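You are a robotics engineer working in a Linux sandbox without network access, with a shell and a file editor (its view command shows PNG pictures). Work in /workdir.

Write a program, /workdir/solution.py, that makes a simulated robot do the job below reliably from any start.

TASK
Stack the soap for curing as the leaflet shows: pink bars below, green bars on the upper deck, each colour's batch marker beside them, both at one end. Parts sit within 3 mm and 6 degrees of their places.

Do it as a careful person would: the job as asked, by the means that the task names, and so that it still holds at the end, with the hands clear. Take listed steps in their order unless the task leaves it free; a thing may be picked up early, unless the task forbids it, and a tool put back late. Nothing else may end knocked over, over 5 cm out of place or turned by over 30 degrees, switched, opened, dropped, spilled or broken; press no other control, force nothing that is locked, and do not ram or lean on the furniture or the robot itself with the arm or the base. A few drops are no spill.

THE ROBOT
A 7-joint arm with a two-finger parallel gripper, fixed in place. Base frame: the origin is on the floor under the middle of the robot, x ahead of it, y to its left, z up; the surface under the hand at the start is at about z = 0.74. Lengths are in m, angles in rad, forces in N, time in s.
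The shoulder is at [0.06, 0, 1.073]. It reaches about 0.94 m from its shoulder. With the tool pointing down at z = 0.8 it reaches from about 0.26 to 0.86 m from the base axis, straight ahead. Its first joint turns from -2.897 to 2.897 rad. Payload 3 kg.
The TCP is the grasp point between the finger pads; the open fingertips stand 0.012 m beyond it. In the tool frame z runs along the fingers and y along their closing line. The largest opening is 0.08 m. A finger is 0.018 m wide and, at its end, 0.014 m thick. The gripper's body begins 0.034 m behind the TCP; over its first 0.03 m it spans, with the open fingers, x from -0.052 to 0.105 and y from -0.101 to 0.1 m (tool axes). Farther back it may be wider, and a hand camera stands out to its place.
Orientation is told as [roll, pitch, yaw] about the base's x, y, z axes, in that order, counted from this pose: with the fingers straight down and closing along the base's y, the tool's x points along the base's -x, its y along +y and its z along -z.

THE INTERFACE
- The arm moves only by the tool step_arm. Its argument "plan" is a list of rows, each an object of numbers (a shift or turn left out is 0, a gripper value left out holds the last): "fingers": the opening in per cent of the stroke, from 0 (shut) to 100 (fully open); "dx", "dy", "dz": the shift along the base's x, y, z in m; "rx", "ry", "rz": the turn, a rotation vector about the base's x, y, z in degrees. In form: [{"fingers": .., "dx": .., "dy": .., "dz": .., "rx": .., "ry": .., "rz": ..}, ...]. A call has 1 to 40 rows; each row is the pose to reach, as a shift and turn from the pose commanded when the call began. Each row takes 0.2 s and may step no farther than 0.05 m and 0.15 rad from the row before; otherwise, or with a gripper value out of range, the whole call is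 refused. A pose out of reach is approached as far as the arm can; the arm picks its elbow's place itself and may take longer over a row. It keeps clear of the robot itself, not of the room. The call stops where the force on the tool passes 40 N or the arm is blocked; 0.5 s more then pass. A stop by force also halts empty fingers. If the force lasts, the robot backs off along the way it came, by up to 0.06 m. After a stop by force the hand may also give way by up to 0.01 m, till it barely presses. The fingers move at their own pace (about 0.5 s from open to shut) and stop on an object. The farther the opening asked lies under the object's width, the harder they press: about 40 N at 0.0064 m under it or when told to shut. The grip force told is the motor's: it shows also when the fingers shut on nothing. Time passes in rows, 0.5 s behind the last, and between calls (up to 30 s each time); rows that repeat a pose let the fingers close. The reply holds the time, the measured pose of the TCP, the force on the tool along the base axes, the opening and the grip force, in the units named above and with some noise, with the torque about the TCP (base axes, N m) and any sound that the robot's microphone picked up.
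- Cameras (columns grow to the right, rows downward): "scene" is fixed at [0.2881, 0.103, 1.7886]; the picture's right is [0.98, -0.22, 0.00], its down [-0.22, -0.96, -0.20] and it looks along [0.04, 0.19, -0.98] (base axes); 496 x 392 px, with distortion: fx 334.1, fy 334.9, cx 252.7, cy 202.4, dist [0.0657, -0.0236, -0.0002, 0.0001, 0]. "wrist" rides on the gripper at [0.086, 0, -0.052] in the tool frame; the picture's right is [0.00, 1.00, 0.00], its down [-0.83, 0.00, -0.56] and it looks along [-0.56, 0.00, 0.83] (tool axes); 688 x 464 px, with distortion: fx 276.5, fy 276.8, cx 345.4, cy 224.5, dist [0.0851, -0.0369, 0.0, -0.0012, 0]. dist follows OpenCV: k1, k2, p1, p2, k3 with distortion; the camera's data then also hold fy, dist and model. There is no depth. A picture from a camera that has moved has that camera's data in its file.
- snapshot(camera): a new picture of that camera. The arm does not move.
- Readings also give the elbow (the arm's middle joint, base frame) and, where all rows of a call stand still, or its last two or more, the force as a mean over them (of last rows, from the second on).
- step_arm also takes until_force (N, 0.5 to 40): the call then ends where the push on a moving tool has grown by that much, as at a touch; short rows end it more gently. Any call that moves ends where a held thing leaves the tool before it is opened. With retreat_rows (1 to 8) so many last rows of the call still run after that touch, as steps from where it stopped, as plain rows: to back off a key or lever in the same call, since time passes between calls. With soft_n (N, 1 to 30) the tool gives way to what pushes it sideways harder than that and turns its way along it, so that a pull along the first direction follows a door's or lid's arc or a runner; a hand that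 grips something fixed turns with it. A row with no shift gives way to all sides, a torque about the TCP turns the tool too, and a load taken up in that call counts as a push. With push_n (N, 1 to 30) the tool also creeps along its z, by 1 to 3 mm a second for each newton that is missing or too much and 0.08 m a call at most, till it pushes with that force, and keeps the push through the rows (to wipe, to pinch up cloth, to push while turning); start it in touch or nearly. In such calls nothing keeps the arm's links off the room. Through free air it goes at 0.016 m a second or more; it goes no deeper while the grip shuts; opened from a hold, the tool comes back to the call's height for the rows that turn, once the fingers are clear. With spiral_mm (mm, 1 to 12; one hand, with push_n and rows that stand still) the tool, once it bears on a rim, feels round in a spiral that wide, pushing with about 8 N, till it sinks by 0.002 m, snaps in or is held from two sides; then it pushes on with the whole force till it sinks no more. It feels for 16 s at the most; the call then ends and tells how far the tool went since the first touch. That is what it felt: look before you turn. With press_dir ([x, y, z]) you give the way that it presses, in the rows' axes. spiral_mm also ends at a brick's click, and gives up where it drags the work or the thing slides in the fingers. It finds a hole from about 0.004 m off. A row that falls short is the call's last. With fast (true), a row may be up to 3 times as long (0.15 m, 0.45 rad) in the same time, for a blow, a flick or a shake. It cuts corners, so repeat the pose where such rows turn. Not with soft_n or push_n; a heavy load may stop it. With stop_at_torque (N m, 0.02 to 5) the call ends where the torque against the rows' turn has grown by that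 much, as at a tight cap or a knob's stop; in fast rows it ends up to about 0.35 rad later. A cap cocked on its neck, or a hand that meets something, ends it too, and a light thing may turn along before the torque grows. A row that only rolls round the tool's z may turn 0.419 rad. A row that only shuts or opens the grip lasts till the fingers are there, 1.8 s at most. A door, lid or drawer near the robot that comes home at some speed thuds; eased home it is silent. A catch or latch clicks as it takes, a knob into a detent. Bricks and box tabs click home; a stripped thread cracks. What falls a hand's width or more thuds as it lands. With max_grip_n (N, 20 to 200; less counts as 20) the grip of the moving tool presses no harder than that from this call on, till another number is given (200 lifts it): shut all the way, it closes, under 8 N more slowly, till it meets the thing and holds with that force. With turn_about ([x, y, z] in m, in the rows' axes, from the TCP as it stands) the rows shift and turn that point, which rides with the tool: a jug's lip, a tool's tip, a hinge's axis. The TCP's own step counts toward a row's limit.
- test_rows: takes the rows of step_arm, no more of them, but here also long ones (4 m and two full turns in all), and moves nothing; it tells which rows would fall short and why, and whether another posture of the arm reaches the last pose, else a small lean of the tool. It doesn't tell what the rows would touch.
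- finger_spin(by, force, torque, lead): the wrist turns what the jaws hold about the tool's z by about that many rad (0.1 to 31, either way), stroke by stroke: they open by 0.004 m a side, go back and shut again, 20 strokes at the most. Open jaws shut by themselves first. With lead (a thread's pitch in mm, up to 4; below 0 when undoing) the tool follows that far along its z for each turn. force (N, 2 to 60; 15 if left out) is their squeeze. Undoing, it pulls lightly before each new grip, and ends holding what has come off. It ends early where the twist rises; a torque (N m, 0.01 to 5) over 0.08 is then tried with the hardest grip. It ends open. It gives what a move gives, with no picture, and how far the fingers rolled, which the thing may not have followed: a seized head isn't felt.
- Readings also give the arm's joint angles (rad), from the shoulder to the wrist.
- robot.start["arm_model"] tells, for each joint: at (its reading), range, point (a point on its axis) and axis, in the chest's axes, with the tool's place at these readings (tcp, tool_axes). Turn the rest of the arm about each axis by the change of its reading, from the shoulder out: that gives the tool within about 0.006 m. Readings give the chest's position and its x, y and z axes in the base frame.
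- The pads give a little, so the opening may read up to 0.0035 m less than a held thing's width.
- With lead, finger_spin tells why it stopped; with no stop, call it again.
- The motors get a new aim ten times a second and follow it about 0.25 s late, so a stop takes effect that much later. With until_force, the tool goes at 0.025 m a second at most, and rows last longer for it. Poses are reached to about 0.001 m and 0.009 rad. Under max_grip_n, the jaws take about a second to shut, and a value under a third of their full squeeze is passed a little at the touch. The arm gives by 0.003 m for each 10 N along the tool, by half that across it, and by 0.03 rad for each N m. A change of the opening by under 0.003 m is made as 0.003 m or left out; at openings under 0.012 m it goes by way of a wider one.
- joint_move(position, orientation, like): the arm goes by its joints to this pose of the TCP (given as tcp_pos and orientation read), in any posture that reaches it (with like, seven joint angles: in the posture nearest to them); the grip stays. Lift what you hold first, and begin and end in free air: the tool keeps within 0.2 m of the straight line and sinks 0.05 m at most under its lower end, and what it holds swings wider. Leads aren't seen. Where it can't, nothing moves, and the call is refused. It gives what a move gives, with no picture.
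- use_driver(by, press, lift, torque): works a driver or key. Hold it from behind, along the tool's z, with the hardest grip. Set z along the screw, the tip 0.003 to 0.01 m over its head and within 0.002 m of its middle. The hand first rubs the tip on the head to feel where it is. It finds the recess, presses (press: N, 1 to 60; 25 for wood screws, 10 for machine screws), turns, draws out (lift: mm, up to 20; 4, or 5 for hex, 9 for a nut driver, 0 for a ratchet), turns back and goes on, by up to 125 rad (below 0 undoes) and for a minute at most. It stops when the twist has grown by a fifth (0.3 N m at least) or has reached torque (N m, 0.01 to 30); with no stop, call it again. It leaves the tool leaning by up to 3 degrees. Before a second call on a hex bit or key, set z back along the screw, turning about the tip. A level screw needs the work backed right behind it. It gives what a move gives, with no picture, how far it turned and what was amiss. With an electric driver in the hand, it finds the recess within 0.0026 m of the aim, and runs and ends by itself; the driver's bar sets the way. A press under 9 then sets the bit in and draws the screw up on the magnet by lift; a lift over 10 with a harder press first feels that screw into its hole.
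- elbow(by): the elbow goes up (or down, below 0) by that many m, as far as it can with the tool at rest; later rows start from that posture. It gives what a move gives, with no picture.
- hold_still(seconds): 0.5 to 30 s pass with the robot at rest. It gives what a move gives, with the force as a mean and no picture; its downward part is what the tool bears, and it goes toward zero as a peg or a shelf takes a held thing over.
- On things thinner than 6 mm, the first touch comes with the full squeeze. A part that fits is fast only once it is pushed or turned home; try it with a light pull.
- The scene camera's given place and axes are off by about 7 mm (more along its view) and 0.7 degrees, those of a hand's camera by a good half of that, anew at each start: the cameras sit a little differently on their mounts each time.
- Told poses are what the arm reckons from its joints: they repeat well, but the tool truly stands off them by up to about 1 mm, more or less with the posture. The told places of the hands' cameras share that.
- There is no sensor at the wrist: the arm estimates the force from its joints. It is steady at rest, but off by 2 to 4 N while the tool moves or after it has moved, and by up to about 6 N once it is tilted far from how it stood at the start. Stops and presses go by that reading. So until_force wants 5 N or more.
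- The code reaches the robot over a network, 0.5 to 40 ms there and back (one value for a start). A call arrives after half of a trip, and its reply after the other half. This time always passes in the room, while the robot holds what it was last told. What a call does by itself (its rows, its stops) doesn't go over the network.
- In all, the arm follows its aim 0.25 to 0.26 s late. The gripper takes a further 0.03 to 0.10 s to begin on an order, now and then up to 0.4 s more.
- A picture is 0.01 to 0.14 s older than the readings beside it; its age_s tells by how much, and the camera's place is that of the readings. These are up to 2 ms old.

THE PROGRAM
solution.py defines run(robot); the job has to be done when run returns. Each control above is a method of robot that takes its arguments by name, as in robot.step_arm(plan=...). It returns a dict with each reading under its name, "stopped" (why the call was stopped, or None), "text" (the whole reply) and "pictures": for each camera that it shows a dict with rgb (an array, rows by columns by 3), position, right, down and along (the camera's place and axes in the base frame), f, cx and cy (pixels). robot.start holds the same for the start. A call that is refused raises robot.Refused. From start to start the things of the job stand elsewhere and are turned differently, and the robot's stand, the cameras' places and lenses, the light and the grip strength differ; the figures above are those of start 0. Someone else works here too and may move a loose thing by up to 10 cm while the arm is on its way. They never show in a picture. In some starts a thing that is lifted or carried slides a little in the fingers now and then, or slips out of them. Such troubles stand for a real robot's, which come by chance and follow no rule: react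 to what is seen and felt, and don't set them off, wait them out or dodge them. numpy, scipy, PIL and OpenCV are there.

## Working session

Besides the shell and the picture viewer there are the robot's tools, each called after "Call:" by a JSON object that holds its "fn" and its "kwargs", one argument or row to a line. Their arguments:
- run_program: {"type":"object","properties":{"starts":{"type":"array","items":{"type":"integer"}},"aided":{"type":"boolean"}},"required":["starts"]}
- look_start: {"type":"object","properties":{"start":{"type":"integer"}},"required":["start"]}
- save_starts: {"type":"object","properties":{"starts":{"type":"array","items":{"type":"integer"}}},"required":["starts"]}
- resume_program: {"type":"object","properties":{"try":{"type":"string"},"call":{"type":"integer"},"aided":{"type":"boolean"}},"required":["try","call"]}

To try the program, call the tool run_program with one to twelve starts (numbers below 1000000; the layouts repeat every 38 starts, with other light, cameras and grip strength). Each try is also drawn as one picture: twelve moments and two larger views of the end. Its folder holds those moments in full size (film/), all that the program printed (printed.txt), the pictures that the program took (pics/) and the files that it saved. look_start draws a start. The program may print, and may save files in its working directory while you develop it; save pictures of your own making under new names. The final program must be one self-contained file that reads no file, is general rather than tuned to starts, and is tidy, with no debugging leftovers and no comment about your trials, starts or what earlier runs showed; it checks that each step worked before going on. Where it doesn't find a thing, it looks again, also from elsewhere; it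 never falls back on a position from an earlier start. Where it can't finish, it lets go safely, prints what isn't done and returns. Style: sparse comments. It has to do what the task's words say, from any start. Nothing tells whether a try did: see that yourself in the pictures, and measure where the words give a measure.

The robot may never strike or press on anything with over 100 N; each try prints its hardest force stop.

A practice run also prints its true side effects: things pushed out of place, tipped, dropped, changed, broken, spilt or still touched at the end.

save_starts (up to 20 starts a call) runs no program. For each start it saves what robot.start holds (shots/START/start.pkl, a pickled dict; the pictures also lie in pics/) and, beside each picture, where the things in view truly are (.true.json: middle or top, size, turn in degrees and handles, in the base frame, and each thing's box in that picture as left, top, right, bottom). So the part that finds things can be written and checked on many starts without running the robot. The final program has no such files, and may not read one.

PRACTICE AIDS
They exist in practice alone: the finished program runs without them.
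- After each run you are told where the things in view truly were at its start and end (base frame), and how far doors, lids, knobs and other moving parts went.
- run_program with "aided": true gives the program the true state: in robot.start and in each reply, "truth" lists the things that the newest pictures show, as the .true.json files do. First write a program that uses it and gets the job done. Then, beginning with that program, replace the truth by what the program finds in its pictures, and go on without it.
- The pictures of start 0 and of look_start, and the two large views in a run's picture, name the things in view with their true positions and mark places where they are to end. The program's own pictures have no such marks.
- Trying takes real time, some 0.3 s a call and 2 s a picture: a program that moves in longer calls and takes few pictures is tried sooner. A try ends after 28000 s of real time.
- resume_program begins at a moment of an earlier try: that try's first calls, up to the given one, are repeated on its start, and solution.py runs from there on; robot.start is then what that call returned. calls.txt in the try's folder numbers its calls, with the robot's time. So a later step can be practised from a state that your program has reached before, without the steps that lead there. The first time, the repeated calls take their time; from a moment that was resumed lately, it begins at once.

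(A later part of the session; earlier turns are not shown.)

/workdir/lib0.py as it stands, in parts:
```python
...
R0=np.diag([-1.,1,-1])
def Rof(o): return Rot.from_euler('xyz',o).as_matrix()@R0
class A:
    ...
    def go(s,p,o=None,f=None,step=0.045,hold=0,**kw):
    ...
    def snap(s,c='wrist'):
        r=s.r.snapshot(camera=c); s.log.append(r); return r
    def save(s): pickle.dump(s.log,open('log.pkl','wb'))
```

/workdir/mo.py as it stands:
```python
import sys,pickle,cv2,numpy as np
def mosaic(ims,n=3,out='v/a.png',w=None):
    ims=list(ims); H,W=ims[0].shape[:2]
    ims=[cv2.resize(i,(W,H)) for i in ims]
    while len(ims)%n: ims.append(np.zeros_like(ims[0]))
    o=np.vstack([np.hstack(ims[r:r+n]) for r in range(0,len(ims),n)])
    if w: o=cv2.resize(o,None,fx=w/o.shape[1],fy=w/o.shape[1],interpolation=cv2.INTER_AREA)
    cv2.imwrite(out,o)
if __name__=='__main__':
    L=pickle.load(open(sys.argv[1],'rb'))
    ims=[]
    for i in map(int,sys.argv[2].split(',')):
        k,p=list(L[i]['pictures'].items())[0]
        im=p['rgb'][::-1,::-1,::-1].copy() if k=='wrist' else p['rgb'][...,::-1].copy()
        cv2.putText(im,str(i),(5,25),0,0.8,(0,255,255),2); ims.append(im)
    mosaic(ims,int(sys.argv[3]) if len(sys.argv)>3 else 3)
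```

View /workdir/v/a.png

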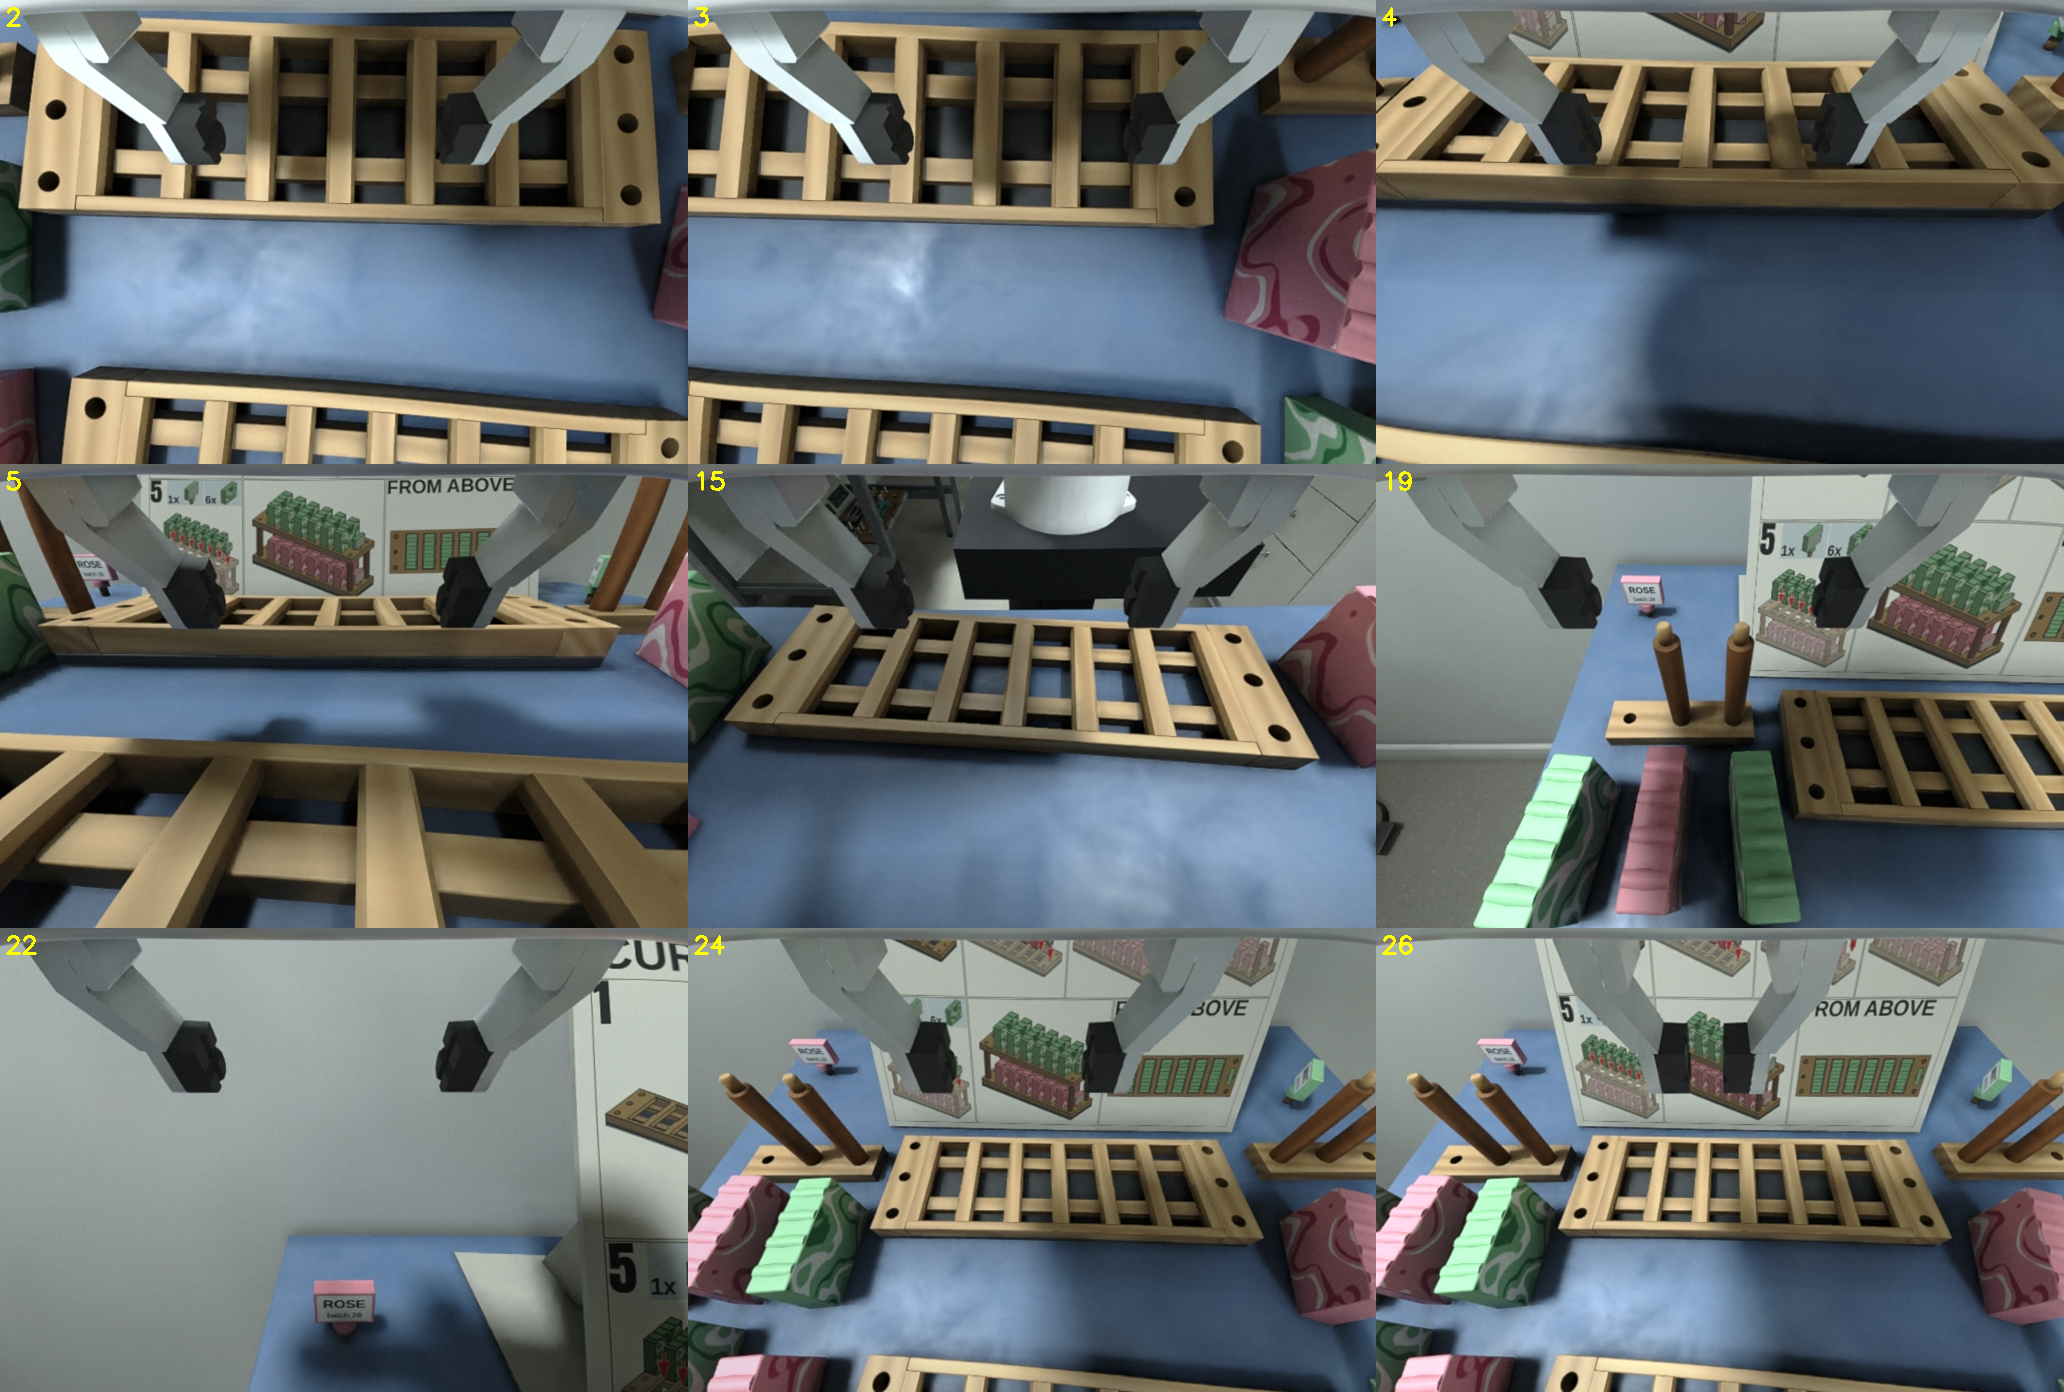

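```bash
cd /workdir; cat > cam.py <<'E'
import numpy as np, cv2, pickle
from scipy.spatial.transform import Rotation as Rot
from scipy.optimize import least_squares
class Cam:
    def __init__(s,pic,corr=np.zeros(6)):
        s.pic=pic; s.rgb=pic['rgb']
        R=np.array([pic['right'],pic['down'],pic['along']]).T
        u,_,vt=np.linalg.svd(R); s.R0=u@vt; s.p0=np.array(pic['position'])
        s.f=np.array([pic['f'],pic.get('fy',pic['f'])]); s.c=np.array([pic['cx'],pic['cy']]); s.d=np.array(pic['dist'])
        s.set(corr)
    def set(s,corr):
        s.p=s.p0+s.R0@corr[:3]; s.R=s.R0@Rot.from_rotvec(corr[3:6]).as_matrix()
        s.k=1+(corr[6] if len(corr)>6 else 0); s.dc=corr[7:9] if len(corr)>7 else 0
    def proj(s,P):
        q=(np.asarray(P)-s.p)@s.R; z=np.maximum(q[...,2],1e-4); x=q[...,0]/z; y=q[...,1]/z
        r=np.minimum(x*x+y*y,2.6); k1,k2,p1,p2,k3=s.d; g=1+r*(k1+r*(k2+r*k3))
        return np.stack([x*g+2*p1*x*y+p2*(r+2*x*x),y*g+p1*(r+2*y*y)+2*p2*x*y],-1)*s.f*s.k+s.c+s.dc
    def ray(s,uv):
        uv=np.asarray(uv,float); t=(uv-s.c-s.dc)/s.f/s.k; x,y=t[...,0].copy(),t[...,1].copy(); k1,k2,p1,p2,k3=s.d
        for _ in range(12):
            r=x*x+y*y; g=1+r*(k1+r*(k2+r*k3))
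            x,y=(t[...,0]-2*p1*x*y-p2*(r+2*x*x))/g,(t[...,1]-p1*(r+2*y*y)-2*p2*x*y)/g
        return np.stack([x,y,np.ones_like(x)],-1)@s.R.T
    def onz(s,uv,z):
        d=s.ray(uv); return s.p+d*((z-s.p[2])/d[...,2])[...,None]
    def sample(s,P,img=None):
        uv=s.proj(P).astype('f4'); return cv2.remap(s.rgb if img is None else img,uv[...,0],uv[...,1],cv2.INTER_CUBIC)
def Rz(a): return np.array([[np.cos(a),-np.sin(a),0],[np.sin(a),np.cos(a),0],[0,0,1]])
E
cat > cal0.py <<'E'
from cam import *
L=pickle.load(open('runs/004_start4/log.pkl','rb'))
cams=[(i,Cam(r['pictures']['wrist'])) for i,r in enumerate(L) if 'wrist' in r['pictures']]
x=np.r_[np.zeros(9),0.564,-0.034,np.radians(-92),0.354,-0.053,np.radians(-94),0.159,0.039,0.768,0.758]
def holes(x):
    H=np.array([[a*x[15],b*x[16],0] for a in(-1,1) for b in(-1,0,1)])
    return np.vstack([H@Rz(x[11]).T+[x[9],x[10],x[17]],H@Rz(x[14]).T+[x[12],x[13],x[18]]])
g=np.arange(-48,49)*0.00025; G=np.stack(list(np.meshgrid(g,g))+[np.zeros((97,97))],-1)
def find(c,h,tol):
    uv=c.proj(h)
    if not(15<uv[0]<673 and 15<uv[1]<445) or (h-c.p)@c.R[:,2]<0.03: return
    if (c.p-h)[2]/np.linalg.norm(c.p-h)<0.4: return
    im=c.sample(G+h).astype('f4'); r=im[...,0]
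    hi=np.percentile(r,65); lo=np.percentile(r,3)
    if lo>0.5*hi: return
    n,lab,st,ce=cv2.connectedComponentsWithStats((r<(hi+lo)/2).astype('u1'))
    for k in range(1,n):
        a=st[k,4]*0.0625; w,hh=st[k,2]*.25,st[k,3]*.25
        if 60<a<150 and abs(w-hh)<1.6 and a/(w*hh)>0.7 and np.linalg.norm(ce[k]-48)*.25<tol and st[k,0]>0 and st[k,1]>0:
            return c.proj(h+np.r_[(ce[k]-48)*.00025,0]),2*np.sqrt(a/np.pi)
for mode in (6,6,6,9):
    obs=[];H=holes(x)
    for i,c in cams:
        c.set(x[:9])
        for j,h in enumerate(H):
            f=find(c,h,8)
            if f: obs.append((c,j,f[0],f[1],i))
    def res(x):
        H=holes(x)
        for i,c in cams: c.set(x[:9])
        return np.r_[np.concatenate([c.proj(H[j])-uv for c,j,uv,_,_ in obs]), x[6:9]*([1e4,1e2,1e2] if mode==6 else [0,0,0])]
    s=least_squares(res,x,loss='soft_l1',f_scale=0.5,x_scale='jac'); x=s.x
    r=res(x)[:-3].reshape(-1,2)
    print(len(obs),np.round(x,4),np.degrees(x[[11,14]]),'rms',np.sqrt((r**2).mean()),'dia',np.median([o[3] for o in obs]))
    if mode==6: np.save('x4.npy',x)
for i,c in cams:
    k=[n for n,o in enumerate(obs) if o[4]==i]
    if k: print(i,len(k),np.round(r[k].mean(0),2),np.round(r[k].std(0),2),np.round(np.mean([obs[n][3] for n in k]),2))
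E
python3 cal0.py
```

```text
28 [-0.0034  0.0037 -0.0035 -0.0034 -0.0051  0.0043  0.      0.     -0.
  0.5635 -0.0338 -1.6007  0.3541 -0.0528 -1.6482  0.1569  0.0399  0.7679
  0.7583] [-91.71298513 -94.43488132] rms 0.15714486951168888 dia 10.778824330693052
119 [-3.0000e-03  3.7000e-03 -3.5000e-03 -3.1000e-03 -7.0000e-03  3.9000e-03
 -0.0000e+00 -1.0000e-04 -1.0000e-04  5.6350e-01 -3.3700e-02 -1.5992e+00
  3.5390e-01 -5.2800e-02 -1.6478e+00  1.5690e-01  4.0000e-02  7.6790e-01
  7.5810e-01] [-91.63011635 -94.40929865] rms 0.21144811831693905 dia 10.958211741102424
120 [-3.0000e-03  3.7000e-03 -3.5000e-03 -3.0000e-03 -7.0000e-03  3.9000e-03
 -0.0000e+00 -1.0000e-04 -1.0000e-04  5.6350e-01 -3.3700e-02 -1.5992e+00
  3.5390e-01 -5.2800e-02 -1.6478e+00  1.5690e-01  4.0000e-02  7.6790e-01
  7.5810e-01] [-91.62735631 -94.40944248] rms 0.2125950397728739 dia 10.967285213360643
120 [-3.1000e-03  3.6000e-03 -3.4000e-03 -2.1000e-03 -7.3000e-03  3.9000e-03
 -4.0000e-04 -3.0620e-01 -4.3010e-01  5.6350e-01 -3.3800e-02 -1.5991e+00
  3.5390e-01 -5.2800e-02 -1.6479e+00  1.5690e-01  4.0000e-02  7.6790e-01
  7.5810e-01] [-91.62317351 -94.41757147] rms 0.20127900048621086 dia 10.969096788106437
0 9 [0.05 0.05] [0.07 0.07] 10.69
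1 8 [ 0.08 -0.16] [0.08 0.13] 11.05
2 7 [-0.03  0.06] [0.14 0.21] 11.14
3 1 [ 0.27 -0.37] [0. 0.] 11.2
4 1 [0.07 0.02] [0. 0.] 10.74
6 6 [ 0.42 -0.14] [0.11 0.09] 10.94
7 6 [0.22 0.05] [0.09 0.13] 10.98
8 6 [-0.1   0.08] [0.12 0.11] 10.99
9 3 [0.2  0.01] [0.05 0.1 ] 10.69
10 6 [0.05 0.04] [0.1  0.06] 10.88
11 7 [-0.12 -0.09] [0.07 0.19] 10.69
12 6 [0.02 0.03] [0.18 0.32] 10.51
13 7 [-0.07 -0.01] [0.14 0.11] 10.93
15 6 [ 0.09 -0.03] [0.12 0.3 ] 11.09
18 9 [-0.15 -0.23] [0.15 0.19] 10.86
19 3 [ 0.29 -0.35] [0.06 0.05] 11.04
20 3 [-0.23 -0.19] [0.13 0.16] 11.08
21 2 [-0.12  0.06] [0.09 0.05] 11.12
24 6 [-0.1   0.16] [0.11 0.09] 10.84
25 6 [-0.13  0.19] [0.11 0.09] 10.85
26 6 [-0.13  0.19] [0.11 0.09] 10.85
27 6 [-0.14  0.2 ] [0.11 0.09] 10.86
```

```bash
cd /workdir; cat > meas.py <<'E'
from cam import *
from mo import mosaic
x=np.load('x4.npy')
L=pickle.load(open('runs/004_start4/log.pkl','rb')); L3=pickle.load(open('runs/003_start4/log.pkl','rb'))
C=lambda i,L=L:Cam(L[i]['pictures']['wrist'],x[:6])
def plane(c,o,u,v,ur,vr,s=8,gain=1.3):
    a=np.arange(ur[0]*s,ur[1]*s)/s/1000; b=np.arange(vr[1]*s,vr[0]*s,-1)/s/1000
    A,B=np.meshgrid(a,b); im=c.sample(np.array(o)+A[...,None]*u+B[...,None]*v)[...,::-1]
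    im=np.clip(im*gain,0,255).astype('u1')
    for t in range(ur[0],ur[1]):
        if t%5==0:
            X=(t-ur[0])*s; cv2.line(im,(X,0),(X,10),(0,255,255)); 
            if t%10==0: cv2.putText(im,str(t),(X-10,24),0,0.45,(0,255,255))
            for w in range(vr[0],vr[1]):
                if w%5==0: cv2.circle(im,(X,(vr[1]-w)*s),1,(0,255,255) if (t%10==0 and w%10==0) else (0,0,255),-1)
    for t in range(vr[0],vr[1]):
        if t%10==0: cv2.putText(im,str(t),(2,(vr[1]-t)*s+4),0,0.45,(0,255,255))
    return im
def facing(c,p,*a,**k):
    d=np.array(p)-c.p; d[2]=0; d/=np.linalg.norm(d); return plane(c,p,np.array([d[1],-d[0],0]),np.array([0,0,1.]),*a,**k)
if __name__=='__main__':
    R=Rz(x[11])
    a=plane(C(3),[x[9],x[10],0.768],R[:,0],R[:,1],(-10,180),(-62,62),6)
    c=C(19); 
    b=facing(C(20),[0.599,0.182,0.74],(-25,25),(-4,130),6)
    b2=facing(C(4,L3),[0.599,-0.272,0.74],(-25,25),(-4,130),6)
    o=np.zeros((820,1750,3),'u1'); o[:744,:1140]=a; o[:804,1140:1440]=b; o[:804,1440:1740]=facing(C(5,L3),[0.599,-0.272,0.74],(-25,25),(-4,130),6)
    cv2.imwrite('v/a.png',o)
E
python3 meas.py
```

```text
(no output)
```

View /workdir/v/a.png

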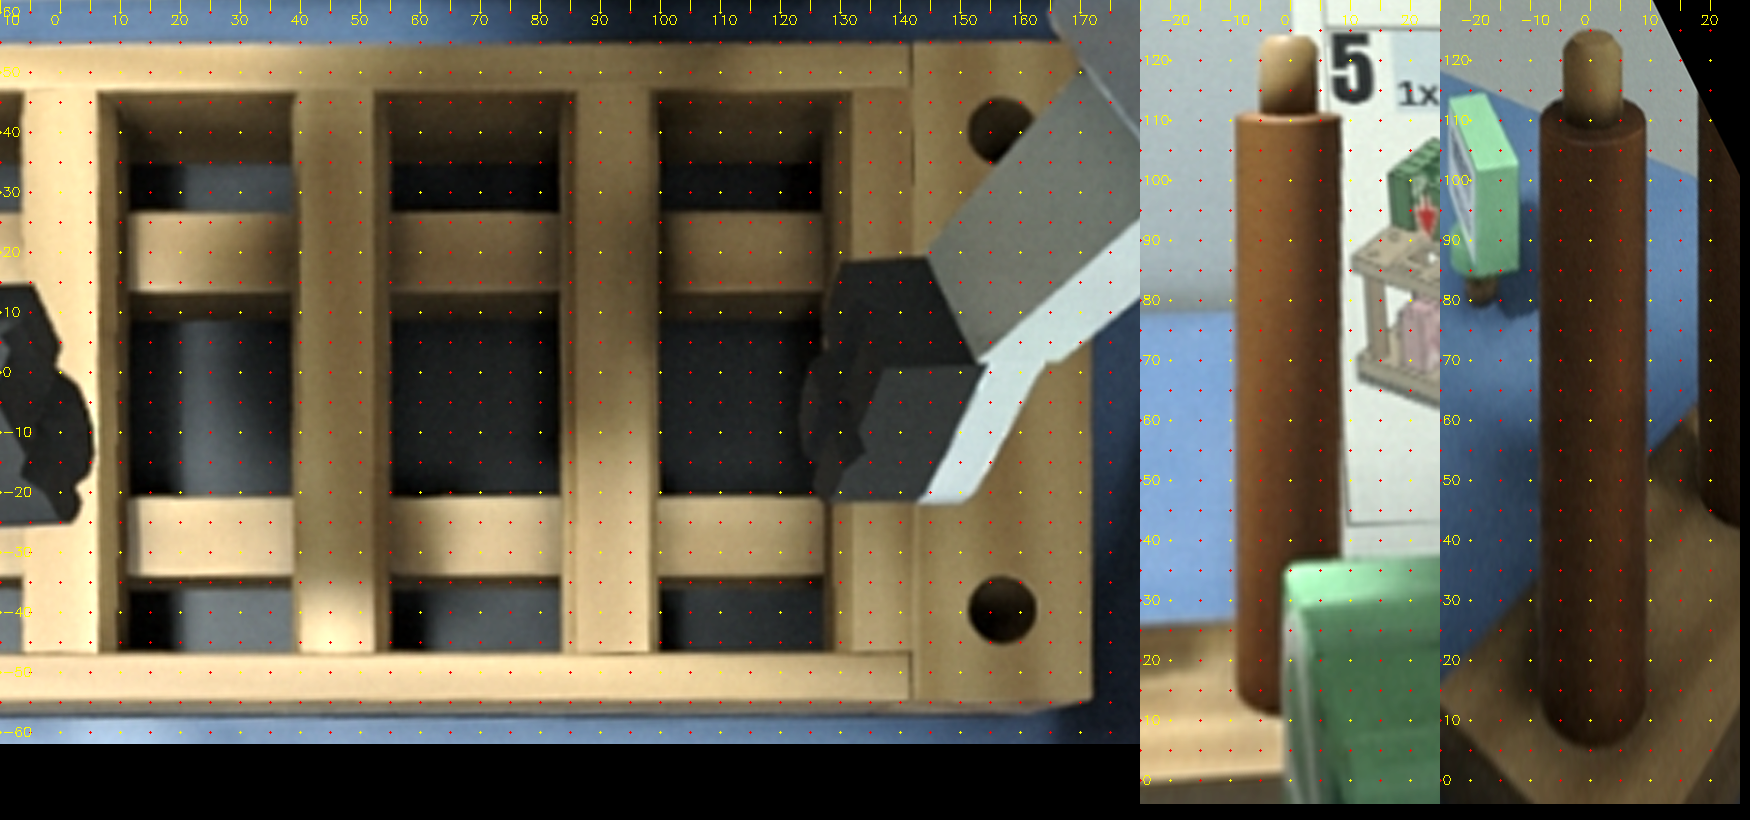

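```bash
cd /workdir; cat > m2.py <<'E'
from meas import *
R=Rz(x[11]); Z=np.array([0,0,1.])
ims=[]
ims.append(plane(C(23),[0.764,0.284,0.74],np.array([0,-1.,0]),Z,(-32,32),(-8,62),7))
ims.append(plane(C(23),[0.758,0.284,0.74],np.array([0,-1.,0]),Z,(-32,32),(-8,62),7))
ims.append(plane(C(10,L3),[0.764,0.284,0.791],np.array([0,-1.,0]),np.array([1.,0,0]),(-32,32),(-35,35),7))
ims.append(plane(C(9,L3),[0.764,0.284,0.791],np.array([0,-1.,0]),np.array([1.,0,0]),(-32,32),(-35,35),7))
# slats
for z in (0.758,):
  for i in (2,4,5,15):
    if i in(5,15):
        Rd=Rz(x[14]); ims.append(plane(C(i),[x[12],x[13],z-0.01],Rd[:,0],Rd[:,1],(-22,42),(-20,50),7))
    else: ims.append(plane(C(i),[x[9],x[10],z],R[:,0],R[:,1],(-22,42),(-45,25),7))
mosaic(ims,4)
E
python3 m2.py
```

```text
(no output)
```

View /workdir/v/a.png

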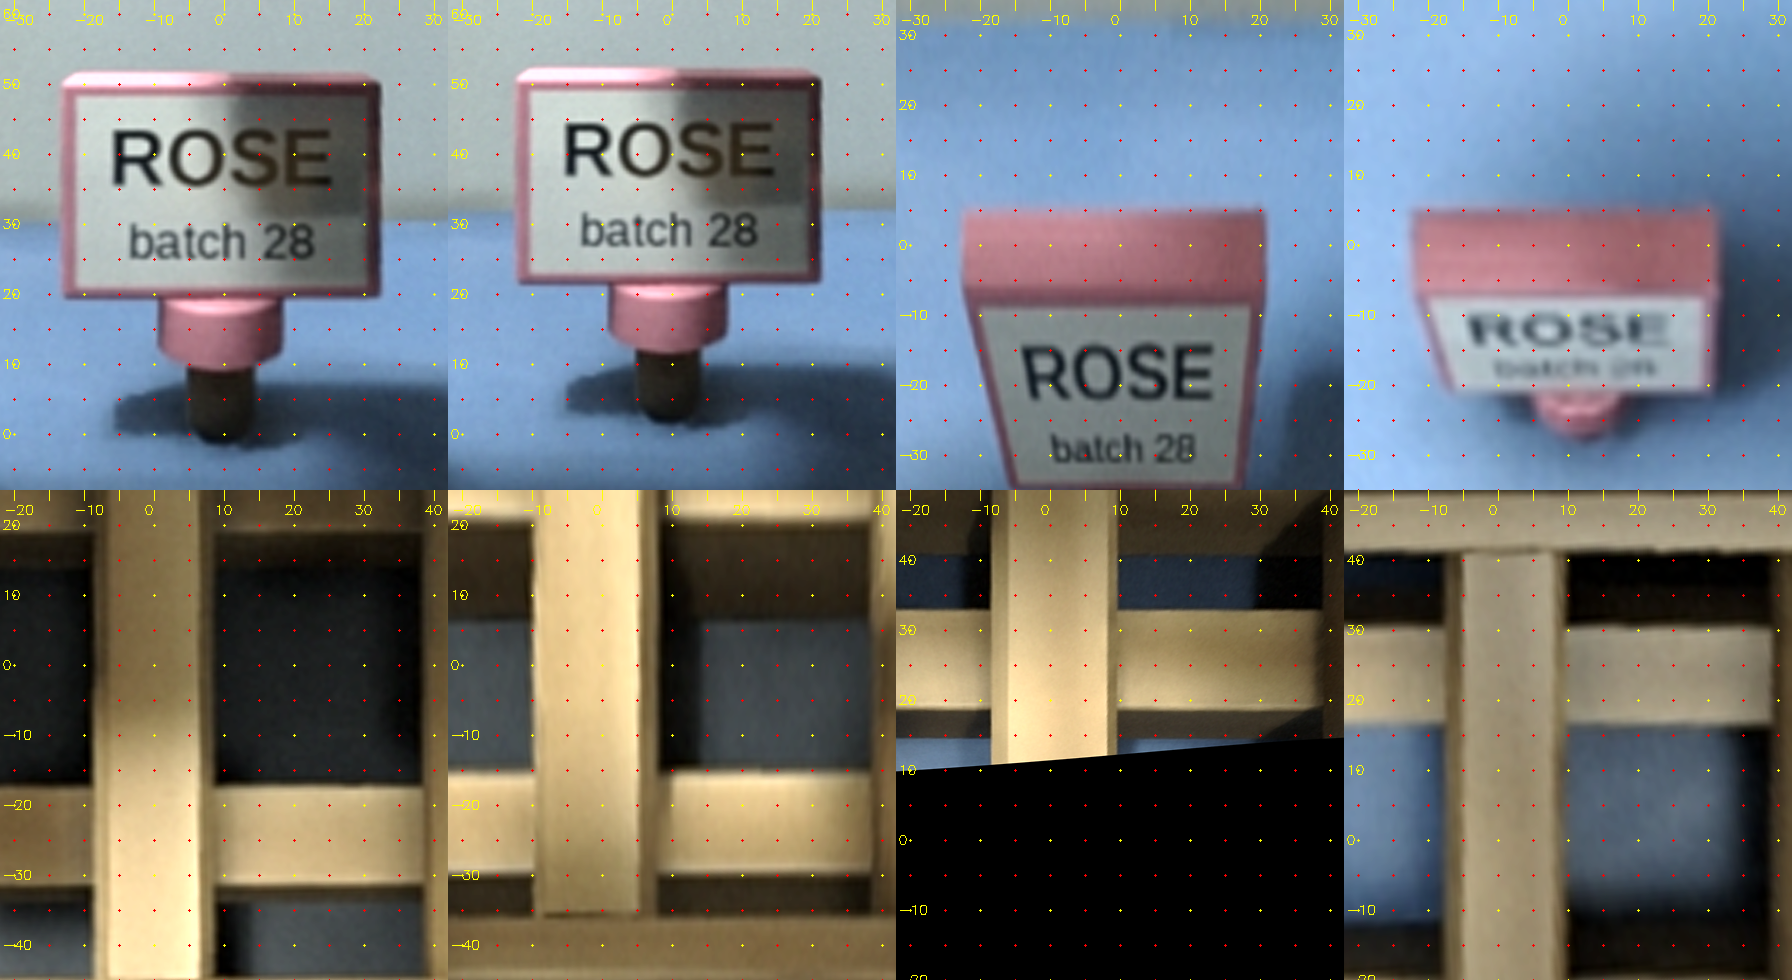

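```bash
cd /workdir; cat > m3.py <<'E'
from meas import *
from lib0 import Rof
Z=np.array([0,0,1.])
ims=[]
def bar(c,p,yaw,side,top=False):
    R=Rz(np.radians(yaw)); o=np.r_[p,0.74]
    if top: return plane(c,o+Z*side,R[:,0],R[:,1],(-50,50),(-40,40),6)
    return plane(c,o+R[:,1]*side*0.013,R[:,0],Z,(-50,50),(-5,75),6)
ims.append(bar(C(13),[0.377,0.162],5,-1))
ims.append(bar(C(7),[0.487,-0.249],-18,0.062,1))
ims.append(bar(C(19),[0.503,0.233],-2,0.062,1))
ims.append(bar(C(9),[0.487,-0.249],-18,1))
for i,xx in ((25,0.009),(25,0.0)):
    r=L[i]; R=Rof(r['orientation']); p=np.array(r['tcp_pos'])
    ims.append(plane(C(i),p+R[:,0]*xx,R[:,1],-R[:,2],(-50,50),(-25,55),6,1.8)); print(r['width'])
mosaic(ims,3)
E
python3 m3.py
```

```text
Traceback (most recent call last):
  File "/workdir/m3.py", line 14, in <module>
    r=L[i]; R=Rof(r['orientation']); p=np.array(r['tcp_pos'])
                  ~^^^^^^^^^^^^^^^
KeyError: 'orientation'
```

View /workdir/v/a.png

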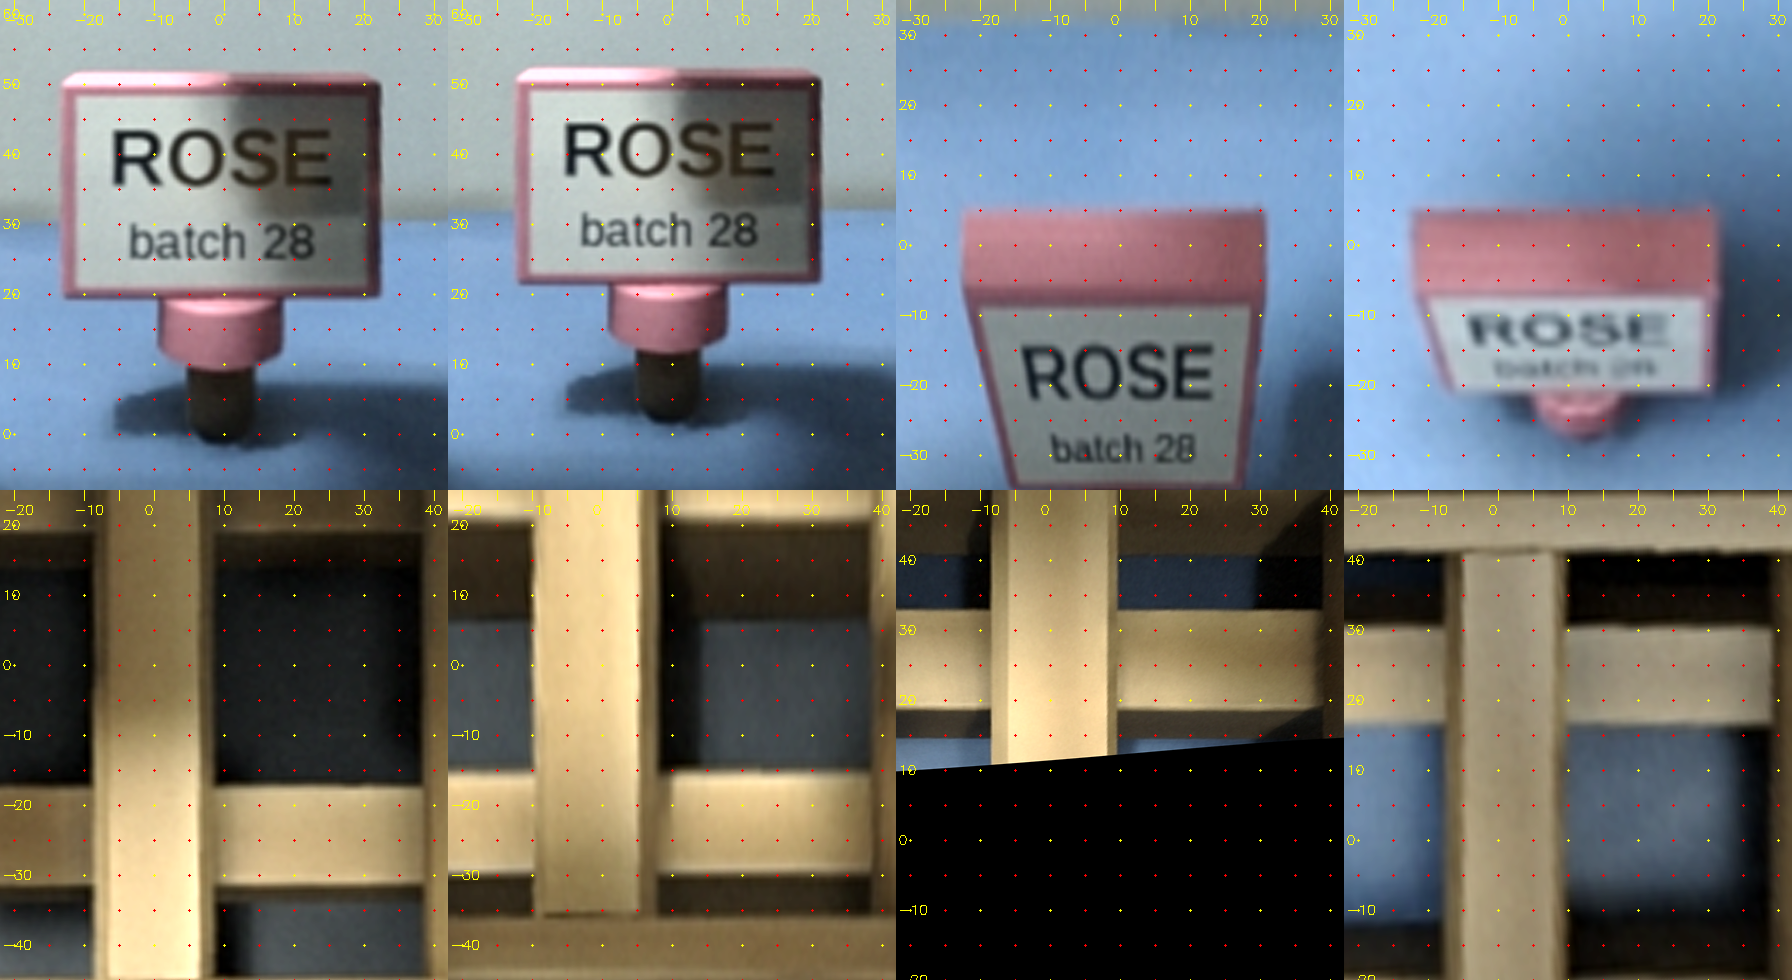

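View /workdir/runs/004_start4/film.png

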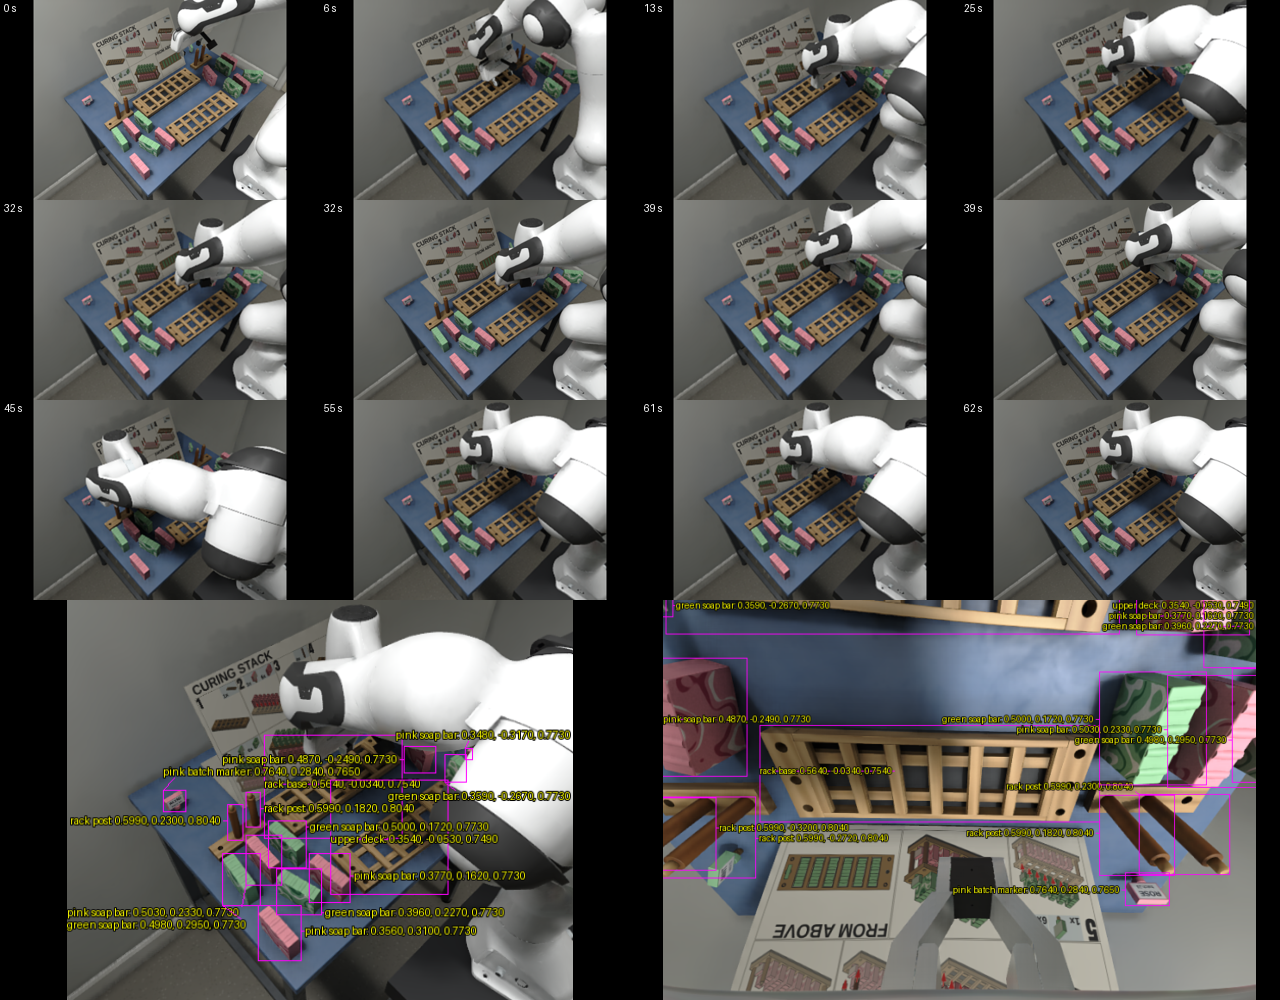

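```bash
cd /workdir; cat >> cam.py <<'E'
from lib0 import Rof
def mount(start):
    c=Cam(start['pictures']['wrist']); R=Rof(start['orientation'])
    return R.T@c.R0, R.T@(c.p0-start['tcp_pos'])
E
python3 - <<'E'
from cam import *
for i in range(6):
    s=pickle.load(open(f'shots/{i}/start.pkl','rb')); M,t=mount(s); w=s['pictures']['wrist']; print(np.round(t,4),np.round(M[:,2],4),np.round(M[:,0],4),w['f'],w['dist'], s['pictures']['scene']['f'])
E
python3 - <<'E'
import re
s=open('/workdir/m3.py').read()
s=s.replace("r=L[i]; R=Rof(r['orientation']); p=np.array(r['tcp_pos'])","M,t=mount(pickle.load(open('shots/4/start.pkl','rb'))); R=C(i).R0@M.T; p=C(i).p0-R@t").replace("; print(r['width'])","")
open('/workdir/m3.py','w').write(s)
E
python3 m3.py
```

```text
[ 0.0871  0.0002 -0.0516] [-5.607e-01 -4.000e-04  8.280e-01] [-4.e-04  1.e+00  3.e-04] 276.5 [ 0.0851 -0.0369  0.     -0.0012  0.    ] 334.1
[ 0.0865  0.0002 -0.0518] [-5.622e-01 -1.000e-04  8.270e-01] [-4.e-04  1.e+00 -2.e-04] 276.5 [ 0.0851 -0.0369  0.     -0.0012  0.    ] 401.6
[ 0.0861  0.0001 -0.0517] [-5.634e-01  5.000e-04  8.262e-01] [1.2e-03 1.0e+00 1.0e-04] 276.5 [ 0.0851 -0.0369  0.     -0.0012  0.    ] 528.7
[ 0.0861 -0.0001 -0.0518] [-0.5628 -0.      0.8266] [1.e-04 1.e+00 1.e-04] 276.5 [ 0.0851 -0.0369  0.     -0.0012  0.    ] 366.7
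[ 0.086   0.0001 -0.0519] [-0.5628  0.002   0.8266] [ 0.0014  1.     -0.0014] 276.5 [ 0.0851 -0.0369  0.     -0.0012  0.    ] 456.7
[ 0.0862  0.0001 -0.0517] [-5.625e-01 -1.000e-04  8.268e-01] [-6.e-04  1.e+00 -3.e-04] 276.5 [ 0.0851 -0.0369  0.     -0.0012  0.    ] 528.7
```

View /workdir/v/a.png

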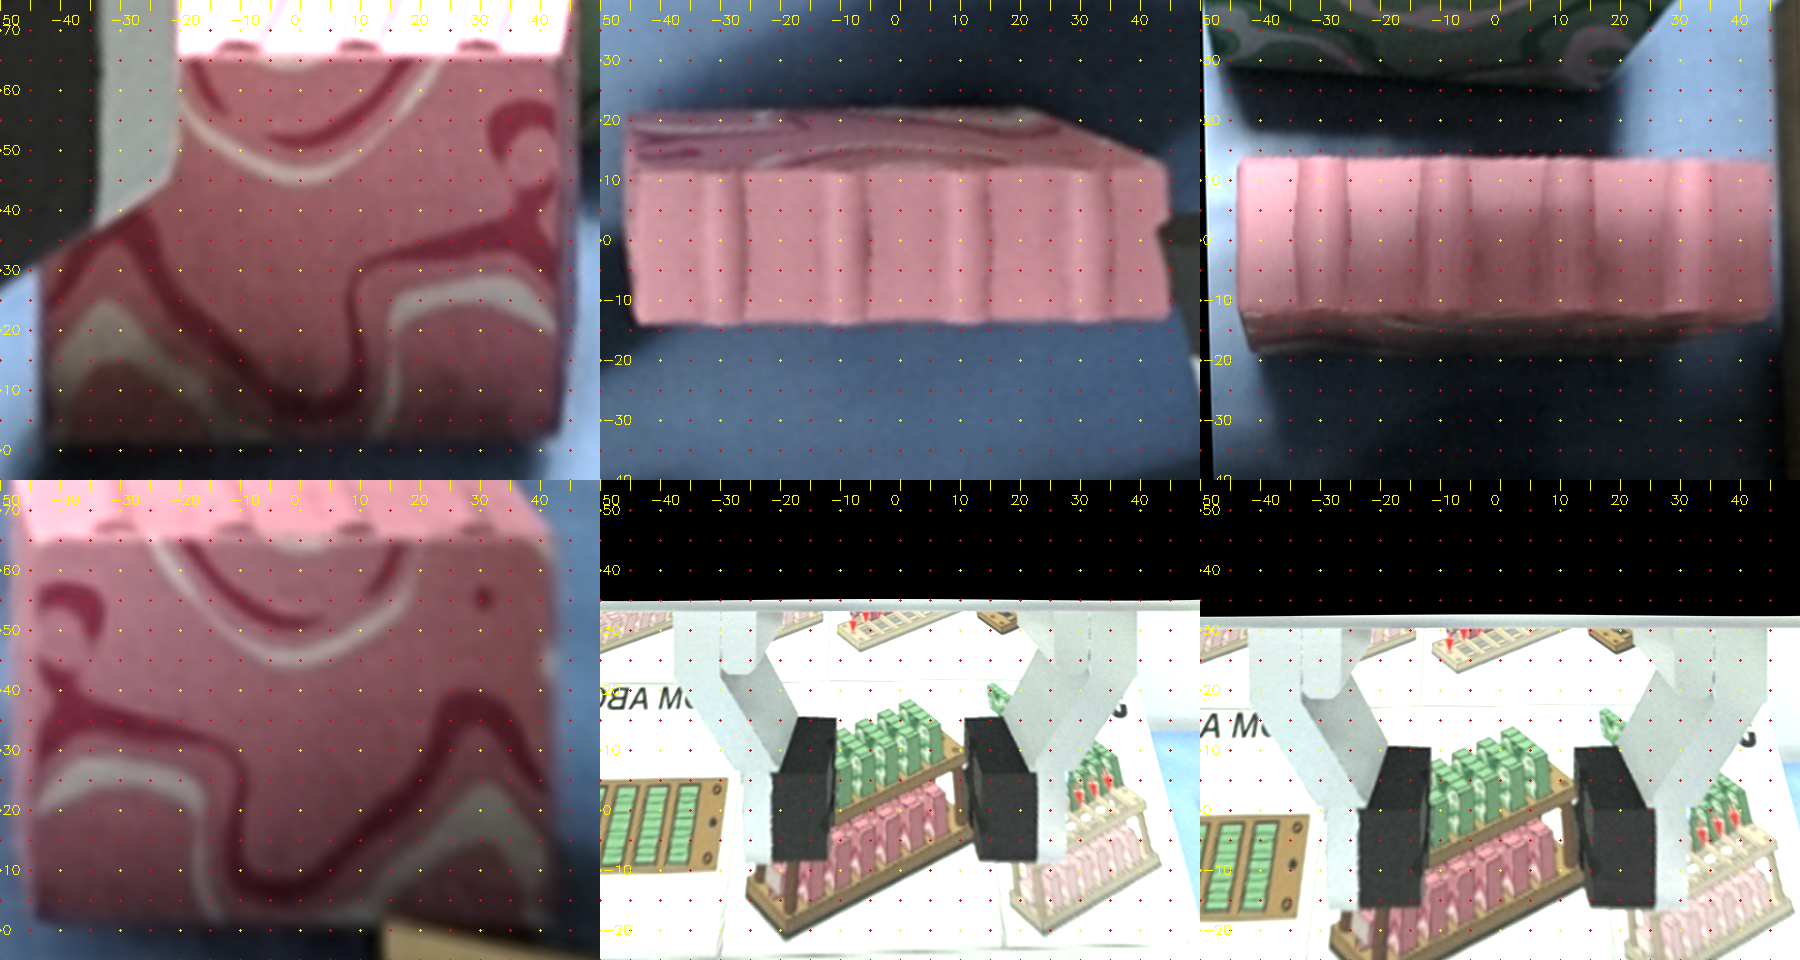

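```bash
cd /workdir; python3 - <<'E'
import json,numpy as np,pickle
for i in range(20):
    T={}
    for c in ('scene','wrist'):
        for t in json.load(open(f'shots/{i}/pics/000_{c}.true.json'))['things']: T[(t['name'],tuple(t['centre']))]=t
    T=list(T.values())
    P=np.array([t['centre'][:2] for t in T if t['name']=='rack post']); c=P.mean(0); 
    u=P[2:].mean(0)-P[:2].mean(0); u/=np.linalg.norm(u); R=np.array([u,[-u[1],u[0]]])
    d=lambda t:np.hypot(t['centre'][0]-0.06,t['centre'][1])
    f=lambda n:[t for t in T if n in t['name']]
    m=f('marker')[0]; b=f('base')[0]
    print(i,len(P),'shoulder',np.round(R@([0.06,0]-c),2),'base',np.round(R@(b['centre'][:2]-c),3),'marker',np.round(R@(m['centre'][:2]-c),3),'r %.3f'%d(m),'posts %.3f'%max(map(d,f('post'))),'bars %.3f %.3f'%(min(map(d,f('bar'))),max(map(d,f('bar')))),'deck %.3f'%d(f('deck')[0]))
E
cat shots/4/pics/000_scene.json
cat lib0.py > solution.py; cat >> solution.py <<'E'
def run(robot):
    a=A(robot)
    c=robot.start['pictures']['scene']
    print(robot.test_rows(plan=[dict(dx=0.1),dict(dx=0.5,dz=-0.2),dict(rz=-170)]))
    p=c['position']+c['along']*0.55+c['right']*-0.05
    print(p)
    a.go([0.5,0.1,1.15],[0,0,0])
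    for y in (0,45,90,135,180):
        a.go(p,[0,0,y],hold=2); a.snap('scene')
    a.go(p,[0,-40,90],hold=2); a.snap('scene')
    a.go(p,[0,-80,90],hold=2); a.snap('scene')
    a.save()
E
```

```text
0 4 shoulder [ 0.05 -0.61] base [ 0.   -0.06] marker [-0.296 -0.046] r 0.657 posts 0.687 bars 0.374 0.586 deck 0.408
1 4 shoulder [-0.05 -0.61] base [-0.011 -0.037] marker [-0.308  0.087] r 0.739 posts 0.690 bars 0.379 0.627 deck 0.408
2 4 shoulder [-0.   -0.66] base [ 0.005 -0.027] marker [-0.264  0.074] r 0.776 posts 0.713 bars 0.445 0.663 deck 0.437
3 4 shoulder [-0.   -0.71] base [-0.011 -0.088] marker [-0.282  0.107] r 0.860 posts 0.759 bars 0.489 0.682 deck 0.464
4 4 shoulder [-0.04 -0.54] base [-0.011 -0.035] marker [-0.329  0.165] r 0.759 posts 0.627 bars 0.356 0.584 deck 0.299
5 4 shoulder [ 0.1  -0.61] base [ 0.01  -0.043] marker [-0.363  0.019] r 0.777 posts 0.712 bars 0.369 0.622 deck 0.387
6 4 shoulder [ 0.05 -0.71] base [-0.    -0.032] marker [-0.313  0.095] r 0.879 posts 0.777 bars 0.465 0.676 deck 0.476
7 4 shoulder [ 0.05 -0.66] base [ 0.007 -0.047] marker [-0.346  0.069] r 0.825 posts 0.731 bars 0.444 0.636 deck 0.437
8 4 shoulder [ 0.1  -0.66] base [ 0.011 -0.036] marker [-0.36   0.006] r 0.805 posts 0.755 bars 0.435 0.643 deck 0.483
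9 4 shoulder [-0.28 -0.6 ] base [ 0.004 -0.074] marker [-0.336  0.171] r 0.772 posts 0.820 bars 0.352 0.788 deck 0.468
10 4 shoulder [-0.1  -0.69] base [-0.004 -0.028] marker [-0.354  0.157] r 0.885 posts 0.782 bars 0.476 0.723 deck 0.482
11 3 shoulder [-0.28 -0.6 ] base [-0.092 -0.045] marker [-0.351  0.187] r 0.789 posts 0.755 bars 0.350 0.745 deck 0.414
12 4 shoulder [ 0.05 -0.66] base [-0.006 -0.082] marker [-0.326  0.033] r 0.783 posts 0.731 bars 0.447 0.644 deck 0.423
13 4 shoulder [-0.05 -0.61] base [-0.013 -0.045] marker [-0.353 -0.021] r 0.658 posts 0.690 bars 0.396 0.636 deck 0.345
14 4 shoulder [-0.1  -0.61] base [ 0.004 -0.062] marker [-0.301  0.141] r 0.773 posts 0.715 bars 0.375 0.682 deck 0.376
15 4 shoulder [ 0.1  -0.66] base [-0.013 -0.068] marker [-0.364  0.023] r 0.822 posts 0.755 bars 0.345 0.665 deck 0.448
16 4 shoulder [-0.04 -0.69] base [ 0.002 -0.056] marker [-0.274  0.162] r 0.881 posts 0.760 bars 0.483 0.692 deck 0.480
17 4 shoulder [ 0.01 -0.59] base [ 0.015 -0.049] marker [-0.352  0.02 ] r 0.706 posts 0.652 bars 0.364 0.618 deck 0.347
18 4 shoulder [-0.1  -0.54] base [ 0.003 -0.032] marker [-0.36  -0.002] r 0.599 posts 0.654 bars 0.304 0.613 deck 0.323
19 4 shoulder [-0.   -0.66] base [-0.012 -0.059] marker [-0.332  0.062] r 0.790 posts 0.713 bars 0.478 0.678 deck 0.430
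{"position": [0.0398, 0.4837, 1.6078], "right": [-0.686, -0.7276, 0.0], "down": [-0.5737, 0.5409, -0.6151], "along": [0.4475, -0.4219, -0.7885], "f": 456.7, "cx": 252.7, "cy": 202.4, "fy": 457.8, "dist": [0.0657, -0.0236, -0.0002, 0.0001, 0], "model": "radial", "age_s": 0.115}
```

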